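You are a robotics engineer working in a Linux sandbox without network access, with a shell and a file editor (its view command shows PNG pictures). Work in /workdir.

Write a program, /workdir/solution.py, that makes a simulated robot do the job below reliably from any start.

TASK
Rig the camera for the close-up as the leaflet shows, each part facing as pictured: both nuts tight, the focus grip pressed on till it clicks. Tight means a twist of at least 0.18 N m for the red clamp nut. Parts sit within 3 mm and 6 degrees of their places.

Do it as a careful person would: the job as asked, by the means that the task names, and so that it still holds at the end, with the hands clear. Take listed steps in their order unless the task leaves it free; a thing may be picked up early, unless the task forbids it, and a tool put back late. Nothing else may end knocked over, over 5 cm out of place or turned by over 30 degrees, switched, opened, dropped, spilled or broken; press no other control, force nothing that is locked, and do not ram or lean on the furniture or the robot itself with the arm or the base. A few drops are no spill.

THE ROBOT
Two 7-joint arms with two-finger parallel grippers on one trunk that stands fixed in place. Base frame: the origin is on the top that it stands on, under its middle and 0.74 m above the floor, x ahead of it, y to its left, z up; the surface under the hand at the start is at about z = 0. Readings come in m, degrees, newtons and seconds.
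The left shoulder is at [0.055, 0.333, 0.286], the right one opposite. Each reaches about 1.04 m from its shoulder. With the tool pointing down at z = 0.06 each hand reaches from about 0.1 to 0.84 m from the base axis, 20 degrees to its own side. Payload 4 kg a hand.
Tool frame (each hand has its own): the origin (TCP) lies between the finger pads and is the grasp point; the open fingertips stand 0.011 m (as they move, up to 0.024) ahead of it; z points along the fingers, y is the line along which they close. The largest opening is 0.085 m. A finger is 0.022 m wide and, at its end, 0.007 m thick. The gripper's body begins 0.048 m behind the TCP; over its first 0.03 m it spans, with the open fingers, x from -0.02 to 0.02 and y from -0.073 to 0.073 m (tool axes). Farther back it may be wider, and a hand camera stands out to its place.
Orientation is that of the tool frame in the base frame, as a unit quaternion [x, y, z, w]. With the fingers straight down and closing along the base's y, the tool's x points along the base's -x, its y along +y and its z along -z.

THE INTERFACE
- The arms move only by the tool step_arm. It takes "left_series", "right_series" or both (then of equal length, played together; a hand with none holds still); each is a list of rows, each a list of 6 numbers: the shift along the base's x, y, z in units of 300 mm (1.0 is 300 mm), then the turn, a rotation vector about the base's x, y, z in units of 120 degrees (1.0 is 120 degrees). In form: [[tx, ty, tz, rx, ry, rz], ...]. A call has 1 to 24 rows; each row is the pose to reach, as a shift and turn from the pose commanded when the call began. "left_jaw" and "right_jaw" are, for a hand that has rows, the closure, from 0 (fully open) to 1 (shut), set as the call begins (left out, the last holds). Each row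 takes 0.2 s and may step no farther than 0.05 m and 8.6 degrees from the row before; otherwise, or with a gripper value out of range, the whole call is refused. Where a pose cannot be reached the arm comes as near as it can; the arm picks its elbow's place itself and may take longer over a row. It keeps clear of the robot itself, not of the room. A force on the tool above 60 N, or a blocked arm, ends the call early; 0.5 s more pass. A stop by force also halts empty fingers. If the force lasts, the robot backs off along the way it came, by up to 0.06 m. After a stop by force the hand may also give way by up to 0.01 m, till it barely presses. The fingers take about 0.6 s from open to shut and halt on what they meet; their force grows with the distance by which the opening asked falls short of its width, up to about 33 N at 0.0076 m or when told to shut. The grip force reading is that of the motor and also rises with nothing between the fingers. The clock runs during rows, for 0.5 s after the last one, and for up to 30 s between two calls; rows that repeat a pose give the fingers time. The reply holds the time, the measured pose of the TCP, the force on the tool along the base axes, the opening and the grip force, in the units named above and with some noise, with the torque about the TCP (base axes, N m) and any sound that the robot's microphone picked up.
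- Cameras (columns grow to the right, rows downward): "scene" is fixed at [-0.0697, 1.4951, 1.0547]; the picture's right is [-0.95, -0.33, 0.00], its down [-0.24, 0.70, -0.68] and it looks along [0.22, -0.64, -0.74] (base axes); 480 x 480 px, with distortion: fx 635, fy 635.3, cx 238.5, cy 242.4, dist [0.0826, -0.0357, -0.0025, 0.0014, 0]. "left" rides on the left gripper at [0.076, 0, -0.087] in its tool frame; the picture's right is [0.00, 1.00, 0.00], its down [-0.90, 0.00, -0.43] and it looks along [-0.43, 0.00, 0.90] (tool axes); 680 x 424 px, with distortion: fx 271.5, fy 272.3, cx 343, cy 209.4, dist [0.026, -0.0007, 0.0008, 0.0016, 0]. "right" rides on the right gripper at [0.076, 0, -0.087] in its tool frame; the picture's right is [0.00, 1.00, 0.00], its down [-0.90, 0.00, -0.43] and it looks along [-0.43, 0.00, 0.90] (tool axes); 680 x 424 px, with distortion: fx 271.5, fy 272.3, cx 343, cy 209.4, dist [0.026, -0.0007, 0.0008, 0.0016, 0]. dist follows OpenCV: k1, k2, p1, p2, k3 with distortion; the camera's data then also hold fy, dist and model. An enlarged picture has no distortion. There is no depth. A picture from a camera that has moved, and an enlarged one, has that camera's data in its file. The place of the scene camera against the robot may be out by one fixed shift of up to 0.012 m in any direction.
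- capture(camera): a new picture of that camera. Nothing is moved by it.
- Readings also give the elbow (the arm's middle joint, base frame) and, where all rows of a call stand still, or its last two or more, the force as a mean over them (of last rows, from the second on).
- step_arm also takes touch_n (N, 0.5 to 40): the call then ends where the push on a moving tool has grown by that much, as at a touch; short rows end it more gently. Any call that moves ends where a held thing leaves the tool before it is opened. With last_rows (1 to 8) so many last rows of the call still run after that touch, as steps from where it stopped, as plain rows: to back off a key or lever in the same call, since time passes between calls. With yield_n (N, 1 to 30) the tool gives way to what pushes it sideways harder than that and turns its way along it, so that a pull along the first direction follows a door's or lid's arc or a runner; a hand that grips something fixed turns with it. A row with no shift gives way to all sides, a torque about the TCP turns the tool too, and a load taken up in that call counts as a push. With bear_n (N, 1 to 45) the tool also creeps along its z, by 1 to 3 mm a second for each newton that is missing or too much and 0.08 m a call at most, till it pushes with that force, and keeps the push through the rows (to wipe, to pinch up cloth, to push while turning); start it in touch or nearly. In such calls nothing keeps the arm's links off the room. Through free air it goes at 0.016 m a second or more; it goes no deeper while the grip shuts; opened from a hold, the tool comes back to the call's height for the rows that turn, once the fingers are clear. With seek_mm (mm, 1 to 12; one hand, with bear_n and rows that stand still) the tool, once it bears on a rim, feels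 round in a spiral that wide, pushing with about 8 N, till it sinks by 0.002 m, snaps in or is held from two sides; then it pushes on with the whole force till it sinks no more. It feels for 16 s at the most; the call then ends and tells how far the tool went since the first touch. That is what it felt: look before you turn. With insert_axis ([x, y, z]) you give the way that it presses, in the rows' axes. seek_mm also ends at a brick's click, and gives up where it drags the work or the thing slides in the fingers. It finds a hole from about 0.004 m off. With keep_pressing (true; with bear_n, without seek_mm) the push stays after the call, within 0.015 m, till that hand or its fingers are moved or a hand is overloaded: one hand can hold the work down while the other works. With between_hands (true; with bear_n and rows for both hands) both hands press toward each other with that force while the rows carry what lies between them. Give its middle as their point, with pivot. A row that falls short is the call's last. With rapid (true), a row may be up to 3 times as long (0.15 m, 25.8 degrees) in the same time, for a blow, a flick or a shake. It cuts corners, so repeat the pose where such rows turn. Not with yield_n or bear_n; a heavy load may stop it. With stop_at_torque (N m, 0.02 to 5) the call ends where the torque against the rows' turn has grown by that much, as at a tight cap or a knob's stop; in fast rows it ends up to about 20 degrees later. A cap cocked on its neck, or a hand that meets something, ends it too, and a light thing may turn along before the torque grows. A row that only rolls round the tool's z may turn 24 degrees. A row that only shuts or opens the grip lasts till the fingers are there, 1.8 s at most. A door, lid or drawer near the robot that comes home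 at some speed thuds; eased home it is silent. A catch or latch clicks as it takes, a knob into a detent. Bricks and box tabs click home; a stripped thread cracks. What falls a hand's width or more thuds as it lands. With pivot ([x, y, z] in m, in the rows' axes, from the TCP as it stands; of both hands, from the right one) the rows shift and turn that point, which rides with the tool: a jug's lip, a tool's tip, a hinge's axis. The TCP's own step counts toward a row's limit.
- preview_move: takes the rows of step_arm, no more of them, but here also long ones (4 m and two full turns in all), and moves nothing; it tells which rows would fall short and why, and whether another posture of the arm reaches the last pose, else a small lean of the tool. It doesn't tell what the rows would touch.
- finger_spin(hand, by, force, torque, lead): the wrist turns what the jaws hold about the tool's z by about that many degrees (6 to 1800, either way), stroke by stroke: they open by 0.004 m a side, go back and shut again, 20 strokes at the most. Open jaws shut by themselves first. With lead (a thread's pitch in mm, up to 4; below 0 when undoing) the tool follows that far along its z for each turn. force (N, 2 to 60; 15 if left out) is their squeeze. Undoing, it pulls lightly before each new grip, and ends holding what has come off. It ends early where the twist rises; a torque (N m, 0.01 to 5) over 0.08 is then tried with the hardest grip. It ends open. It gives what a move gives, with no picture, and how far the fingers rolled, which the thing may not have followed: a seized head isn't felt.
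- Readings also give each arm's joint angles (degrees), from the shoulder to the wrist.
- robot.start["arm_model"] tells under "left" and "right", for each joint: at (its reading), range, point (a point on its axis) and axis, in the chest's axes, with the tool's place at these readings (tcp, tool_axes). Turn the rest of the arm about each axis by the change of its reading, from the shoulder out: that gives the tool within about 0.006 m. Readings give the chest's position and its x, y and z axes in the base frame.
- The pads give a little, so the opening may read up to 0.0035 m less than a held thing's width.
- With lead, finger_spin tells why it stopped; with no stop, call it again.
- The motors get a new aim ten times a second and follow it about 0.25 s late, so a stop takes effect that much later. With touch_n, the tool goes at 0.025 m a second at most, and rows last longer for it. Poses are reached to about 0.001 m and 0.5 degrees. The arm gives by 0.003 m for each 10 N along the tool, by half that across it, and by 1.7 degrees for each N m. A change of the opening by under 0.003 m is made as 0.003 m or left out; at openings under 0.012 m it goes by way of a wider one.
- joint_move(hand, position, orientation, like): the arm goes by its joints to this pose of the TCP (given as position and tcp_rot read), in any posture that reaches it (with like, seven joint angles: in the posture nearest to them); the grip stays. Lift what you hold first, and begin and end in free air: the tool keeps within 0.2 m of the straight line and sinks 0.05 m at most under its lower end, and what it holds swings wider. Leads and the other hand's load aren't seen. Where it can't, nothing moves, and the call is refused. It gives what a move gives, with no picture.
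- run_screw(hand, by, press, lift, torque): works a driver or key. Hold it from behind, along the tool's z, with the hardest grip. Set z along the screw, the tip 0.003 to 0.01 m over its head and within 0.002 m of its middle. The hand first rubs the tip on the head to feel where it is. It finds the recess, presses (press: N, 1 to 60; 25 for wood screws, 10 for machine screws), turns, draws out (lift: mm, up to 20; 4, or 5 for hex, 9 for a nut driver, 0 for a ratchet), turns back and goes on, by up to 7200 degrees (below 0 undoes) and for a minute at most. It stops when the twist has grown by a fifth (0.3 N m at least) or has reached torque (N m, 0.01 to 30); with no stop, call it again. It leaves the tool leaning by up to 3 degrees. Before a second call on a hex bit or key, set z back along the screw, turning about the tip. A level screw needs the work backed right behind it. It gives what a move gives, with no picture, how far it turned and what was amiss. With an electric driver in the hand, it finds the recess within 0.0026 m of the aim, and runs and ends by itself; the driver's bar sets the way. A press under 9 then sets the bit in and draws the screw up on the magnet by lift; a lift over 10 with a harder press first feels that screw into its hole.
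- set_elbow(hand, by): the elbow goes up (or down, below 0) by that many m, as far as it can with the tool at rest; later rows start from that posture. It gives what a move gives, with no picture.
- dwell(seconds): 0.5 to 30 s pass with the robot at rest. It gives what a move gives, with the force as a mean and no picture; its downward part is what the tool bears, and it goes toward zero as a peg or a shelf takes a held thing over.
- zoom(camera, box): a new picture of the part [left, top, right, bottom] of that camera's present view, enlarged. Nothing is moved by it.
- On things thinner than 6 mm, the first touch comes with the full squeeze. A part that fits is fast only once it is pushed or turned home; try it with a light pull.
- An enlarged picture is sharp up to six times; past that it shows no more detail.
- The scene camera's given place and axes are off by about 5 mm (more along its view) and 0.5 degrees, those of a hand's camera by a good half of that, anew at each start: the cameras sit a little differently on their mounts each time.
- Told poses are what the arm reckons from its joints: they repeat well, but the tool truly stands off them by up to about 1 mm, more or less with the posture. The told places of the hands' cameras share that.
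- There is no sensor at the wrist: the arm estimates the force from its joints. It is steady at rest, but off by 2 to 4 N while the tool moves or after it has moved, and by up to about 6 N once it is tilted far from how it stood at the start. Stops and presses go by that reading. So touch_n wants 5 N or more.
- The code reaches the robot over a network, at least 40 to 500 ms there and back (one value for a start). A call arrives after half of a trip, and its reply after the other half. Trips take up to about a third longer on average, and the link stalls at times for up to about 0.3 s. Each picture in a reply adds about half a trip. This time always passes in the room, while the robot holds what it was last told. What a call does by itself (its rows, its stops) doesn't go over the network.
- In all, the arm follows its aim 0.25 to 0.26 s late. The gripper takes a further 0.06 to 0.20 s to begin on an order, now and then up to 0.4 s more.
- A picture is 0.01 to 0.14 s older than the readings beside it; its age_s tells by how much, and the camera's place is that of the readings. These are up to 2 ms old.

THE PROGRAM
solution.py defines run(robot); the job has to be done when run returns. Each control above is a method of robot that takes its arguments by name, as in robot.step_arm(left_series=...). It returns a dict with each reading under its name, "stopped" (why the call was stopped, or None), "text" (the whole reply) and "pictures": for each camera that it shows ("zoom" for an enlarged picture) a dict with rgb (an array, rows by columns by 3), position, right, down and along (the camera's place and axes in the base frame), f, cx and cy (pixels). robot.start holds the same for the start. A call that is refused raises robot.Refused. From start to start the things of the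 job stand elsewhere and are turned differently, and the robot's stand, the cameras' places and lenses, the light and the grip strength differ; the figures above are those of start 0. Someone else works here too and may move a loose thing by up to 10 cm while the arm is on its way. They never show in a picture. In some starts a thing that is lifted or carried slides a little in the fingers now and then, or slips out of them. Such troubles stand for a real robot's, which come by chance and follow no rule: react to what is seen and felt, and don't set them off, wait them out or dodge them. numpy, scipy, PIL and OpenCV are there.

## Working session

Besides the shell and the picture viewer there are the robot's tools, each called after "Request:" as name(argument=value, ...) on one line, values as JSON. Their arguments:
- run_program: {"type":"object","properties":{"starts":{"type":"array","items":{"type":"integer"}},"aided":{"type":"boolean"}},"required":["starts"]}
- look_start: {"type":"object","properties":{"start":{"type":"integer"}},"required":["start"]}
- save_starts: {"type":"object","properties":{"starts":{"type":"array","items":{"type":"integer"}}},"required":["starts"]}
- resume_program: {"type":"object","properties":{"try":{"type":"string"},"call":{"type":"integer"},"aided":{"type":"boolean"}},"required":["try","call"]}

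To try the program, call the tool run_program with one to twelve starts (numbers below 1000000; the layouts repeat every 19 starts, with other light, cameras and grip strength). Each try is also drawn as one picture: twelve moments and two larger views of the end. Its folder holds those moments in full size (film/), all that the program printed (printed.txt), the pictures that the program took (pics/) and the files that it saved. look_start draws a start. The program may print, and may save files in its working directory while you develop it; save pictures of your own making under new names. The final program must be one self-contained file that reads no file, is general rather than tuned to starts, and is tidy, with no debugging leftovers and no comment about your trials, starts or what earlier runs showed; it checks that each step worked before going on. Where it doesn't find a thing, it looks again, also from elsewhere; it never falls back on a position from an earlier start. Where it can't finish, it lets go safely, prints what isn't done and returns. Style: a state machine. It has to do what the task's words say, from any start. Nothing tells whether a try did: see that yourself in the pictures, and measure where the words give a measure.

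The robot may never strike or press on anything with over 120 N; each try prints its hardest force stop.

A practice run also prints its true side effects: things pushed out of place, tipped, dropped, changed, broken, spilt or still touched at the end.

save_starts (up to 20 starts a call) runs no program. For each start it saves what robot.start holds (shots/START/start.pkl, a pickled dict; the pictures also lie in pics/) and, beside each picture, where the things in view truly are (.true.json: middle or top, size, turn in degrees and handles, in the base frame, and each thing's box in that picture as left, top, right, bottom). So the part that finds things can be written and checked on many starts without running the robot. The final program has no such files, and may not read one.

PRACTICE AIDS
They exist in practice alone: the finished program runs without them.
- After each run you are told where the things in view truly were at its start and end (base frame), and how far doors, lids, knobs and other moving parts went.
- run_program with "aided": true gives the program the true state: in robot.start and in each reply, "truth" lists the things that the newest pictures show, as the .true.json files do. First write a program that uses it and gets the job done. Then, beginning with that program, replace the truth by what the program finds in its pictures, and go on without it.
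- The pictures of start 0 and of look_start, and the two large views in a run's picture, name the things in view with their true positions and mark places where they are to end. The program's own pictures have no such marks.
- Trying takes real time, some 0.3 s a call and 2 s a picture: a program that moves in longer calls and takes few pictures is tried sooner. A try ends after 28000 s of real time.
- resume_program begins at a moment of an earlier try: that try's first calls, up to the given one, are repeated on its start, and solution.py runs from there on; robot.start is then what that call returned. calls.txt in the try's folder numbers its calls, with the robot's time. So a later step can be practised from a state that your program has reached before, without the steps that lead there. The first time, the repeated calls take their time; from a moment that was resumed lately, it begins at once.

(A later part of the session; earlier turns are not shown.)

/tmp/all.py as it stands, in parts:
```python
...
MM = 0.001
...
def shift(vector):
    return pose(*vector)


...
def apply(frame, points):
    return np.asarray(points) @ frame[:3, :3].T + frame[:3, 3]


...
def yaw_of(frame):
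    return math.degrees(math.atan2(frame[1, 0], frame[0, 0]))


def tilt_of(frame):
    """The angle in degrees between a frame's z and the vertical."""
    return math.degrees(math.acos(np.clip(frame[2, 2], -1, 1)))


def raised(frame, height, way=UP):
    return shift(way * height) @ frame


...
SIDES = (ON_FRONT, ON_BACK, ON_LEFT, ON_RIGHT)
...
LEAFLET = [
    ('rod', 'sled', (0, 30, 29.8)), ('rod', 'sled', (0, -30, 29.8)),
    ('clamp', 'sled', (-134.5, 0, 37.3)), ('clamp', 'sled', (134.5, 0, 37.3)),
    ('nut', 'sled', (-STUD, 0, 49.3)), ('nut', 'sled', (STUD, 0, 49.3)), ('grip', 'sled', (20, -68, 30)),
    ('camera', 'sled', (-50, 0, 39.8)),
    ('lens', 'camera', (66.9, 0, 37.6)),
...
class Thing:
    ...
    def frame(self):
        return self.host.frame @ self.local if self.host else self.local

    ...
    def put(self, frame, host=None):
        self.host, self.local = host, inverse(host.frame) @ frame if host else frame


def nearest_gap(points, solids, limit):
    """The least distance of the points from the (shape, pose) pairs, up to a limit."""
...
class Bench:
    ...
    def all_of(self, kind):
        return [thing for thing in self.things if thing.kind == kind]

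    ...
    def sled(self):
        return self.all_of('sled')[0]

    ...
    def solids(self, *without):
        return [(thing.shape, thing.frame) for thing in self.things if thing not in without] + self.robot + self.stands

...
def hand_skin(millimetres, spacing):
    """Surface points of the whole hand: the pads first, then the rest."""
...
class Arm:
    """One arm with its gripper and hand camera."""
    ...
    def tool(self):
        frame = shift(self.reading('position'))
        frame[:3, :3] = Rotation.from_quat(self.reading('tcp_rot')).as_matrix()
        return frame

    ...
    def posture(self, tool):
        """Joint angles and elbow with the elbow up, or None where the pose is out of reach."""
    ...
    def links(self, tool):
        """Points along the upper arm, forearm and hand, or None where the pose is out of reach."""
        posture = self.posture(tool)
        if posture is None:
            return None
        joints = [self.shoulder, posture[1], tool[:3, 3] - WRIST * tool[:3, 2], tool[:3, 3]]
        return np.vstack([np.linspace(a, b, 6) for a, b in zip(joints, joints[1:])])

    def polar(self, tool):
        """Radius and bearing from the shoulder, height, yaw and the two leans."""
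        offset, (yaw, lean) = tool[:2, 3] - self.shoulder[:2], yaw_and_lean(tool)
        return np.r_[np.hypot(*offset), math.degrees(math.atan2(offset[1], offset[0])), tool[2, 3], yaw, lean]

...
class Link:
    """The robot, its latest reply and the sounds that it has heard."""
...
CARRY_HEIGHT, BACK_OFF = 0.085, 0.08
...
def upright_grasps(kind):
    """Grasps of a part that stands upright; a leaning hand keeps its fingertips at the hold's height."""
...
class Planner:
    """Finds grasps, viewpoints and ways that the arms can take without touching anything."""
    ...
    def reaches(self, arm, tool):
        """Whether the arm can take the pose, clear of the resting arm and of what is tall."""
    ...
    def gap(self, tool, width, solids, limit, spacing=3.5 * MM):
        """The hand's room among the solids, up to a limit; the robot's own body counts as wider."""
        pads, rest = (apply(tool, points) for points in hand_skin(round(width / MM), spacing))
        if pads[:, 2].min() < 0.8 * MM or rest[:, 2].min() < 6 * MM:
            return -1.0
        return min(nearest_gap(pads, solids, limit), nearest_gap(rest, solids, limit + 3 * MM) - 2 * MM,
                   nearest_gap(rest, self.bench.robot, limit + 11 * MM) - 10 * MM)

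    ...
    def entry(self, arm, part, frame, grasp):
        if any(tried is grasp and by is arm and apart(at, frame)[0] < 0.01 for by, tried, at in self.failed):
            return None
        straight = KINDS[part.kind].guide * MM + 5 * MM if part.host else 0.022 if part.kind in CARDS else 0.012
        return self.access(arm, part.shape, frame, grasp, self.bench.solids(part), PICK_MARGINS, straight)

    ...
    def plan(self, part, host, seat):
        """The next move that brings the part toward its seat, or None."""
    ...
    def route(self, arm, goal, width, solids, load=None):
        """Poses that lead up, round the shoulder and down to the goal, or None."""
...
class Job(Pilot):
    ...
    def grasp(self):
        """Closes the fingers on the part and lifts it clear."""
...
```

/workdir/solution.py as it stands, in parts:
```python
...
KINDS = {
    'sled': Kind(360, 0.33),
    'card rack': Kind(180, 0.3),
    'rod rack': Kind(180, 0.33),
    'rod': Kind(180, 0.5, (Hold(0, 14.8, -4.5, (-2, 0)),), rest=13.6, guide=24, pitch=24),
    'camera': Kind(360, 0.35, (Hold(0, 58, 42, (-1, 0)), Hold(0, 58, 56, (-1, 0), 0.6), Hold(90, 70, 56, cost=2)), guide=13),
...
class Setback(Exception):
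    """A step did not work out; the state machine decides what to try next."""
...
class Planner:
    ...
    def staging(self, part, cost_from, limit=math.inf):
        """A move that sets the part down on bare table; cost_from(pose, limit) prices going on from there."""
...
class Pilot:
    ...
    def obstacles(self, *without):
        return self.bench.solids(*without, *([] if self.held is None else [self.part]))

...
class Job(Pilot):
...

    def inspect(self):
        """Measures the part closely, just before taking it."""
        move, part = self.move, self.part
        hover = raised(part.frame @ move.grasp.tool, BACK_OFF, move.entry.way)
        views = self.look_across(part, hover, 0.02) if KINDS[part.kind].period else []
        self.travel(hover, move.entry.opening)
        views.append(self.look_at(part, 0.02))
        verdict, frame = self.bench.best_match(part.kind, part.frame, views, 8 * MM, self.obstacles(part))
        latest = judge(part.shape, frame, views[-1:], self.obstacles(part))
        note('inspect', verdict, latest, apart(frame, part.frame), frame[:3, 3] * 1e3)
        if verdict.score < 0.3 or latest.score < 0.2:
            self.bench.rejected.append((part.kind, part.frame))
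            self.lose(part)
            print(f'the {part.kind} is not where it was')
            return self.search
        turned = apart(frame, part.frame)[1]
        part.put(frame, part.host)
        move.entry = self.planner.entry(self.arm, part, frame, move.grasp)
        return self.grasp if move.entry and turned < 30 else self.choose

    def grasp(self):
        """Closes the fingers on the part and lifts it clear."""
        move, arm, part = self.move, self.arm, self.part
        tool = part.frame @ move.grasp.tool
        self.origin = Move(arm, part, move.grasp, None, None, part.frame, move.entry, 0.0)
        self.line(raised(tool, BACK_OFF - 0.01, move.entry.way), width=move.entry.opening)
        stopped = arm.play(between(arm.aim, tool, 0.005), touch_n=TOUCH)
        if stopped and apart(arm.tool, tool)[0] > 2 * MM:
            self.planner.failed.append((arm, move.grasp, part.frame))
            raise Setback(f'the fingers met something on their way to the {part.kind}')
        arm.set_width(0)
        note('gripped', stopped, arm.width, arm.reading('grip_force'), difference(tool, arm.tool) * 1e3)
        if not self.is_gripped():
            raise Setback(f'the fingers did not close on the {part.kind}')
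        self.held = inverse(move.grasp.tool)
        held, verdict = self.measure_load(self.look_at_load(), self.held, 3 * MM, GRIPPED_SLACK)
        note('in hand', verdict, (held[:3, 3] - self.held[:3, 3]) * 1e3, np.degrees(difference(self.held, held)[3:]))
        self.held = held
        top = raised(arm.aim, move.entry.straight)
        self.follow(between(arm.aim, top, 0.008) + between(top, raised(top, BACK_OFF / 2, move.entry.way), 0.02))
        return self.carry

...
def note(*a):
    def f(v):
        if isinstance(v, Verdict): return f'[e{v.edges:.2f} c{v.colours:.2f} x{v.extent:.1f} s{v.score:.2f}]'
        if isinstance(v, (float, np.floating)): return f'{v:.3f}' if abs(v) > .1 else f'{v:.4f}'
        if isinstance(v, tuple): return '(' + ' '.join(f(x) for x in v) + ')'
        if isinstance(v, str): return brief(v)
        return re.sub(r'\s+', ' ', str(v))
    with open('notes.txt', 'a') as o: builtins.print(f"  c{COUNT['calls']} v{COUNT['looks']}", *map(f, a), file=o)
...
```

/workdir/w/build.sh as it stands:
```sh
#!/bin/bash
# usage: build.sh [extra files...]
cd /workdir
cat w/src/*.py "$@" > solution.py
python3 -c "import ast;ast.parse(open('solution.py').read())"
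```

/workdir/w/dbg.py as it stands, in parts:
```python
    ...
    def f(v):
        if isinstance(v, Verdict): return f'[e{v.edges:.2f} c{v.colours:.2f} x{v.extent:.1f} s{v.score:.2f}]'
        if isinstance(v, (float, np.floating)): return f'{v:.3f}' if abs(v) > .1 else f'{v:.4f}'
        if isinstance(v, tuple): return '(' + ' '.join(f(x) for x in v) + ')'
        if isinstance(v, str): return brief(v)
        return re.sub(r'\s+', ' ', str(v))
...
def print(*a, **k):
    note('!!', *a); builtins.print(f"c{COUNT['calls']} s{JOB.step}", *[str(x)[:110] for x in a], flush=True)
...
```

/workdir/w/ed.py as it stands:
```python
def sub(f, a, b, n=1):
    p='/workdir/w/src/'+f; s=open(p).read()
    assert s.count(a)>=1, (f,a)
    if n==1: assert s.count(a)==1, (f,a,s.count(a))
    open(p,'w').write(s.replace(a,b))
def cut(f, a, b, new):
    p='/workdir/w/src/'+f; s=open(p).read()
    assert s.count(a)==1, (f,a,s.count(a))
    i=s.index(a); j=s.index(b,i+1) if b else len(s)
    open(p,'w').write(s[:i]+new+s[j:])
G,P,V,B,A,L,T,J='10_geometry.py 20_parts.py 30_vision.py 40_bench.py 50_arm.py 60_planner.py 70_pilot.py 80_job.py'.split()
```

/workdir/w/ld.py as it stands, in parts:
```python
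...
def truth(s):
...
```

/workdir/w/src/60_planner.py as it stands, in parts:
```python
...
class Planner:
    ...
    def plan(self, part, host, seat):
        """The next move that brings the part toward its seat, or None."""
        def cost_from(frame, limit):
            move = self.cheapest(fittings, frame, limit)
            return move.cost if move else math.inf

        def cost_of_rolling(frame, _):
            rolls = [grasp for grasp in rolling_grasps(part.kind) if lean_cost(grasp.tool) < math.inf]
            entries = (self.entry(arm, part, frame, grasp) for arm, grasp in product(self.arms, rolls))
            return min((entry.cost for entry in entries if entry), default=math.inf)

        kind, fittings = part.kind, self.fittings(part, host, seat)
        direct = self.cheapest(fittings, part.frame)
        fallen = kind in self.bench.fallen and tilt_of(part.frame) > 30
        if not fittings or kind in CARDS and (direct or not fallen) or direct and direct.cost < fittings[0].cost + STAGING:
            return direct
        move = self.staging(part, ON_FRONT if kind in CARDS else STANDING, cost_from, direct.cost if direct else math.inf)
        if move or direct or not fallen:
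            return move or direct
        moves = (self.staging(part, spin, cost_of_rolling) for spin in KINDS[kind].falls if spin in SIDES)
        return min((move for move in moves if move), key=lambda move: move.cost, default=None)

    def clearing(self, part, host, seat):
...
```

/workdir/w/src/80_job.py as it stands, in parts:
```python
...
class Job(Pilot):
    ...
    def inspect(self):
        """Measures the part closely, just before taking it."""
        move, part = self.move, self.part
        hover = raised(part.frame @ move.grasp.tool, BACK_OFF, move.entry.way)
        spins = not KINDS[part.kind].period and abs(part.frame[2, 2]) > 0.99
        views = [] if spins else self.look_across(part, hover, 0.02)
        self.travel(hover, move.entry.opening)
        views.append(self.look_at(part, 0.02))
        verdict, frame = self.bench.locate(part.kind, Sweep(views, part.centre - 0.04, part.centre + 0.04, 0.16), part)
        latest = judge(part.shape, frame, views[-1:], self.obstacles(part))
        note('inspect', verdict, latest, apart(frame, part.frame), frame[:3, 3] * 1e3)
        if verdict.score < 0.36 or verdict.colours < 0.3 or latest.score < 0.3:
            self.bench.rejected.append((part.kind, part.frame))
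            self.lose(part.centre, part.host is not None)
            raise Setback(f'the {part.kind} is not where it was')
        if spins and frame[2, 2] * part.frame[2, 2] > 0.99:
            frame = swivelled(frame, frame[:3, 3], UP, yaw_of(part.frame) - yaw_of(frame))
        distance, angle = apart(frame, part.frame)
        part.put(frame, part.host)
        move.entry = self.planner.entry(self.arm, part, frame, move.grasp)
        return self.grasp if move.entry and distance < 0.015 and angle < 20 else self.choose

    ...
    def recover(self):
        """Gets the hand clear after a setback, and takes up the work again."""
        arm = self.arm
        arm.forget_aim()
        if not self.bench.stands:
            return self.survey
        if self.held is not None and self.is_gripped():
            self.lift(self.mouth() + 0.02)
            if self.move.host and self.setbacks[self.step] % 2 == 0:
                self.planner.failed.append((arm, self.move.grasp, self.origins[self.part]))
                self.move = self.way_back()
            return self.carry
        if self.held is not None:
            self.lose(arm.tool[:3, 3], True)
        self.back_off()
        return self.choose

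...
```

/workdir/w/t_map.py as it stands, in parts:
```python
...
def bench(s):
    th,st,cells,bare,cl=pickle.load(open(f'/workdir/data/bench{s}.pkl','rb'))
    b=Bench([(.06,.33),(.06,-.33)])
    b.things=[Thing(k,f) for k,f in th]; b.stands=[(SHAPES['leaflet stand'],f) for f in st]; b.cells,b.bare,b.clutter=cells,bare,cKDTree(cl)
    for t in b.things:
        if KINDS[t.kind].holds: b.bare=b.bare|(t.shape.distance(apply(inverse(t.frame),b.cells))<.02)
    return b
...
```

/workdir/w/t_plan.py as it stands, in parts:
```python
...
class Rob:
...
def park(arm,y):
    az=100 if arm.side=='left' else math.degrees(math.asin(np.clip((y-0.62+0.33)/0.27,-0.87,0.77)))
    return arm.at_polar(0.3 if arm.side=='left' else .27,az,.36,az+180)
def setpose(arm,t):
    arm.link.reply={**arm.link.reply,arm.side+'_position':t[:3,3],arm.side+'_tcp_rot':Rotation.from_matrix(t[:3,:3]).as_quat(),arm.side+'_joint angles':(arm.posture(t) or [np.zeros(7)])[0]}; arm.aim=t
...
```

```bash
cd /workdir; cat > /tmp/t2.py <<'EOF'
exec(open('/workdir/w/t_plan.py').read().split("for s in map(int")[0])
for s,kind in((10,'rod'),):
    b=bench(s); link=Link(Rob(s)); arms=[Arm(link,'left'),Arm(link,'right')]
    for a in arms: setpose(a,park(a,b.sled.frame[1,3]))
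    P=Planner(b,arms)
    print(s,[f[:3,3] for _,f in b.stands], b.sled.frame[:3,3],[(f[:3,3],yaw_of(f)) for k,f in truth(s) if k=='rod'])
    for part in b.all_of(kind):
        print(kind,part.frame[:3,3],yaw_of(part.frame))
        sol=b.solids(part)
        for g in upright_grasps(kind)[:10]:
            t=part.frame@g.tool
            if 180-tilt_of(t)>1: continue
            op=g.width+.005
            pads,rest=(apply(t,p) for p in hand_skin(round(op/MM),3.5*MM))
            print('  ',(g.tool[:3,3]*1e3).round(),round(180-tilt_of(t)),[P.reaches(a,t) for a in arms],round(P.gap(t,op,sol,.02)*1e3,1),round(nearest_gap(pads,sol,.02)*1e3,1),round(nearest_gap(rest,sol,.02)*1e3,1),[bool(P.entry(a,part,part.frame,g)) for a in arms])
for s in range(19):
    b=bench(s); print(s,(b.stands[0][1][0,3]*1e3).round(1),round(yaw_of(b.stands[0][1]),1),(max(f[0,3] for k,f in truth(s) if k=='rod')*1e3).round(1) if any(k=='rod' for k,f in truth(s)) else None,round(max(t.frame[0,3] for t in b.all_of('rod'))*1e3,1),end=' | ')
EOF
python3 /tmp/t2.py 2>&1 | head -60; cat w/o1.txt | cut -c1-300 | tail -n +12
```

```text
10 [array([0.52 , 0.161, 0.   ]), array([ 0.527, -0.519, -0.   ])] [ 0.371  0.16  -0.   ] [(array([0.453, 0.16 , 0.013]), -90.0), (array([0.498, 0.16 , 0.013]), -90.0)]
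rod [0.455 0.16  0.014] 90.09355451627849
   [-2.  0. 21.] 0 [True, True] 5.0 5.0 20.0 [True, True]
rod [0.507 0.161 0.014] 93.45047218041685
   [-2.  0. 21.] 0 [True, True] -1.4 -0.1 0.6 [False, False]
0 516.0 0.0 498.0 499.7 | 1 518.9 -0.4 498.0 498.4 | 2 519.3 0.4 498.0 499.1 | 3 516.1 -0.0 498.0 499.7 | 4 518.0 0.2 498.0 498.4 | 5 515.3 0.3 498.0 498.0 | 6 515.2 0.2 484.0 483.6 | 7 519.1 0.6 498.0 499.9 | 8 518.9 0.4 498.0 499.4 | 9 515.8 0.2 498.0 497.9 | 10 519.8 0.6 498.0 507.4 | 11 519.5 -0.0 498.0 498.5 | 12 520.6 0.6 498.0 499.8 | 13 519.5 0.5 498.0 499.2 | 14 520.0 0.6 498.0 499.9 | 15 513.5 0.0 486.0 484.9 | 16 518.8 0.8 498.0 498.5 | 17 517.1 0.2 498.0 498.1 | 18 515.8 0.1 498.0 498.8 | 11 45s rod:l l0 w15 c1.0 q-99 | nut:l STAGE l12 w29 c3.4 q6 | monitor:l STAGE l0 w22 c3.0 q-53 | nut:l STAGE l36 w29 c5.0 q-18 | lens:l l24 w48 c1.5 q-1 | bar:l STAGE l24 w26 c5.0 q-22 | microphone:r STAGE l24 w24 c4.5 q-86
```

```bash
cd /workdir; cat > /tmp/t3.py <<'EOF'
exec(open('/workdir/w/t_plan.py').read().split("for s in map(int")[0])
s=8
b=bench(s); link=Link(Rob(s)); arms=[Arm(link,'left'),Arm(link,'right')]
for a in arms: setpose(a,park(a,b.sled.frame[1,3]))
P=Planner(b,arms)
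for kind,hk,at in LEAFLET[:4]:
    [t for t in b.all_of(kind) if t.host is None][0].put(b.sled.frame@shift(np.array(at)*MM),b.sled)
for p in b.all_of('nut'):
    m=P.plan(p,b.sled,shift(np.array(LEAFLET[4][2])*MM)); t=p.frame@m.grasp.tool; h=raised(t,BACK_OFF,m.entry.way); a=m.arm
    print(p.centre,a.side,a.polar(h),a.posture(h)[0],bool(P.route(a,h,m.entry.opening,b.solids())),a.polar(a.aim))
    for z in(0,.03,.06,.1,.15,.2,.25): print(z,P.reaches(a,raised(h,z)),round(P.gap(raised(h,z),m.entry.opening,b.solids(),.03)*1e3,1),end=' | ')
    print()
print(b.sled.centre, arms[0].links(P.rests[arms[0]])[[5,11,17]])
EOF
python3 /tmp/t3.py;  cat w/o1.txt | cut -c1-300 | tail -n +13
```

```text
[0.165 0.341 0.009] right [  0.667  78.181   0.106 150.499   0.    -24.   ] [ 67.386  56.931   0.     56.8   -26.31   65.651 -86.009] True [  0.27  -28.782   0.36  151.218  -0.      0.   ]
0 True 30.0 | 0.03 True 30.0 | 0.06 True 30.0 | 0.1 False 30.0 | 0.15 False 30.0 | 0.2 False 30.0 | 0.25 False 30.0 | 
[0.229 0.334 0.009] right [ 0.685 75.757  0.111  0.021 -0.     0.   ] [ 75.757  63.297   0.     36.719  -0.     79.984 104.264] False [  0.27  -28.782   0.36  151.218  -0.      0.   ]
0 True 1.7 | 0.03 True 1.7 | 0.06 True 1.7 | 0.1 True 1.7 | 0.15 False 1.7 | 0.2 False 28.8 | 0.25 False 30.0 | 
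[0.353 0.16  0.032] [[0.062 0.318 0.707]
 [0.008 0.625 0.669]
 [0.008 0.625 0.36 ]]
12 36s clamp:l l0 w24 c2.1 q-64 | clamp:r STAGE l24 w24 c4.4 q-133 | nut:l STAGE l12 w29 c3.3 q-12 | nut:r l0 w29 c0.9 q11 | lens:l l24 w48 c1.5 q8
```

```bash
cd /workdir; cat > /tmp/e5.py <<'EOF'
exec(open('/workdir/w/ed.py').read())
sub(L,'''        moves = (self.staging(part, spin, cost_of_rolling) for spin in KINDS[kind].falls if spin in SIDES)
        return min((move for move in moves if move), key=lambda move: move.cost, default=None)
''','''        moves = [(move.cost + 4 * (spin not in SIDES), move) for spin in KINDS[kind].falls
                 for move in [self.staging(part, spin, cost_of_rolling)] if move]
        return min(moves, key=lambda pair: pair[0])[1] if moves else None
''')
sub(J,'''        spins = not KINDS''','''        if not self.planner.route(self.arm, hover, move.entry.opening, self.obstacles()):
            raise self.rule_out(part.frame, f'there is no free way to the {part.kind}')
        spins = not KINDS''')
sub(J,'''            self.planner.failed.append((arm, move.grasp, part.frame))
            raise Setback(f'the fingers met something on their way to the {part.kind}')
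''','''            raise self.rule_out(part.frame, f'the fingers met something on their way to the {part.kind}')
''')
sub(J,'''                self.planner.failed.append((arm, self.move.grasp, self.origins[self.part]))
''','''                self.rule_out(self.origins[self.part])
''')
sub(J,'''    def inspect(self):''','''    def rule_out(self, frame, reason=''):
        """Keeps the planner from choosing the present grasp again at this pose of the part; gives the setback."""
        self.planner.failed.append((self.arm, self.move.grasp, frame))
        return Setback(reason)

    def inspect(self):''')
EOF
python3 /tmp/e5.py
cat > /tmp/cfg.py <<'EOF'
STEPS = {20: [0,1,2,3], 21: [6,7,8], 22: [7,9,10], 23: [11,12,13], 24: [7,14,15], 25: [7,14,16,18], 26: [7,14,17,6], 27: [0,1,2,4], 28: [11,12,6], 29: [7,8,10]}
DROPS = {20: {0:.3,1:.6,2:.3,3:.6}, 21: {6:.3,7:.3,8:.4}, 22: {9:.3,10:.4}, 23: {11:.3,12:.4,13:.6}, 24: {14:.3,15:.4}, 25: {16:.3,18:.4}, 26: {17:.4,6:.6}, 27: {4:.4}, 28: {11:.7}, 29: {8:.7,10:.7}}
EOF
pkill -f t_plan; cat w/o1.txt | cut -c1-250 | tail -n +14; w/build.sh w/dbg.py /tmp/cfg.py; python3 -m pyflakes solution.py 2>&1 | head
```

```text
13 28s clamp:r STAGE l24 w24 c5.4 q-58 | nut:r l0 w29 c0.9 q110
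python3.13: No module named pyflakes
```

```bash
cd /workdir; cat > w/lint.py <<'EOF'
import ast,sys,builtins,re
src=open(sys.argv[1]).read(); tree=ast.parse(src)
import symtable
top=symtable.symtable(src,'s','exec'); G={s.get_name() for s in top.get_symbols() if s.is_assigned() or s.is_imported() or s.is_namespace()}|set(dir(builtins))
def walk(t):
    for s in t.get_symbols():
        if s.is_global() and s.is_referenced() and s.get_name() not in G: print('undefined',s.get_name(),'in',t.get_name())
    for c in t.get_children(): walk(c)
walk(top)
defs={n.name for n in ast.walk(tree) if isinstance(n,(ast.FunctionDef,ast.ClassDef))}
stores={n.attr for n in ast.walk(tree) if isinstance(n,ast.Attribute) and isinstance(n.ctx,ast.Store)}|{n.target.id for n in ast.walk(tree) if isinstance(n,ast.AnnAssign)}|{n.id for n in ast.walk(tree) if isinstance(n,ast.Name) and isinstance(n.ctx,ast.Store)}
for n in ast.walk(tree):
    if isinstance(n,ast.Attribute) and isinstance(n.ctx,ast.Load) and re.fullmatch(r'self(\.(bench|planner|arm|link|move|part))?|arm|move|part|bench',ast.unparse(n.value)) and n.attr not in defs|stores: print('attr?',ast.unparse(n),n.lineno)
used={n.id for n in ast.walk(tree) if isinstance(n,ast.Name) and isinstance(n.ctx,ast.Load)}|{n.attr for n in ast.walk(tree) if isinstance(n,ast.Attribute) and isinstance(n.ctx,ast.Load)}
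print('unused:',sorted(x for x in (defs|{s.get_name() for s in top.get_symbols() if s.is_assigned() or s.is_imported()})-used if not x.startswith('__')))
print('long lines:',[i+1 for i,l in enumerate(src.split('\n')) if len(l)>125 and 'note(' not in l][:20])
EOF
python3 w/lint.py solution.py
```

```text
unused: ['_']
long lines: [1430, 1563, 1598, 2297, 2313, 2323, 2324, 2325, 2344, 2353, 2367, 2369, 2370]
```

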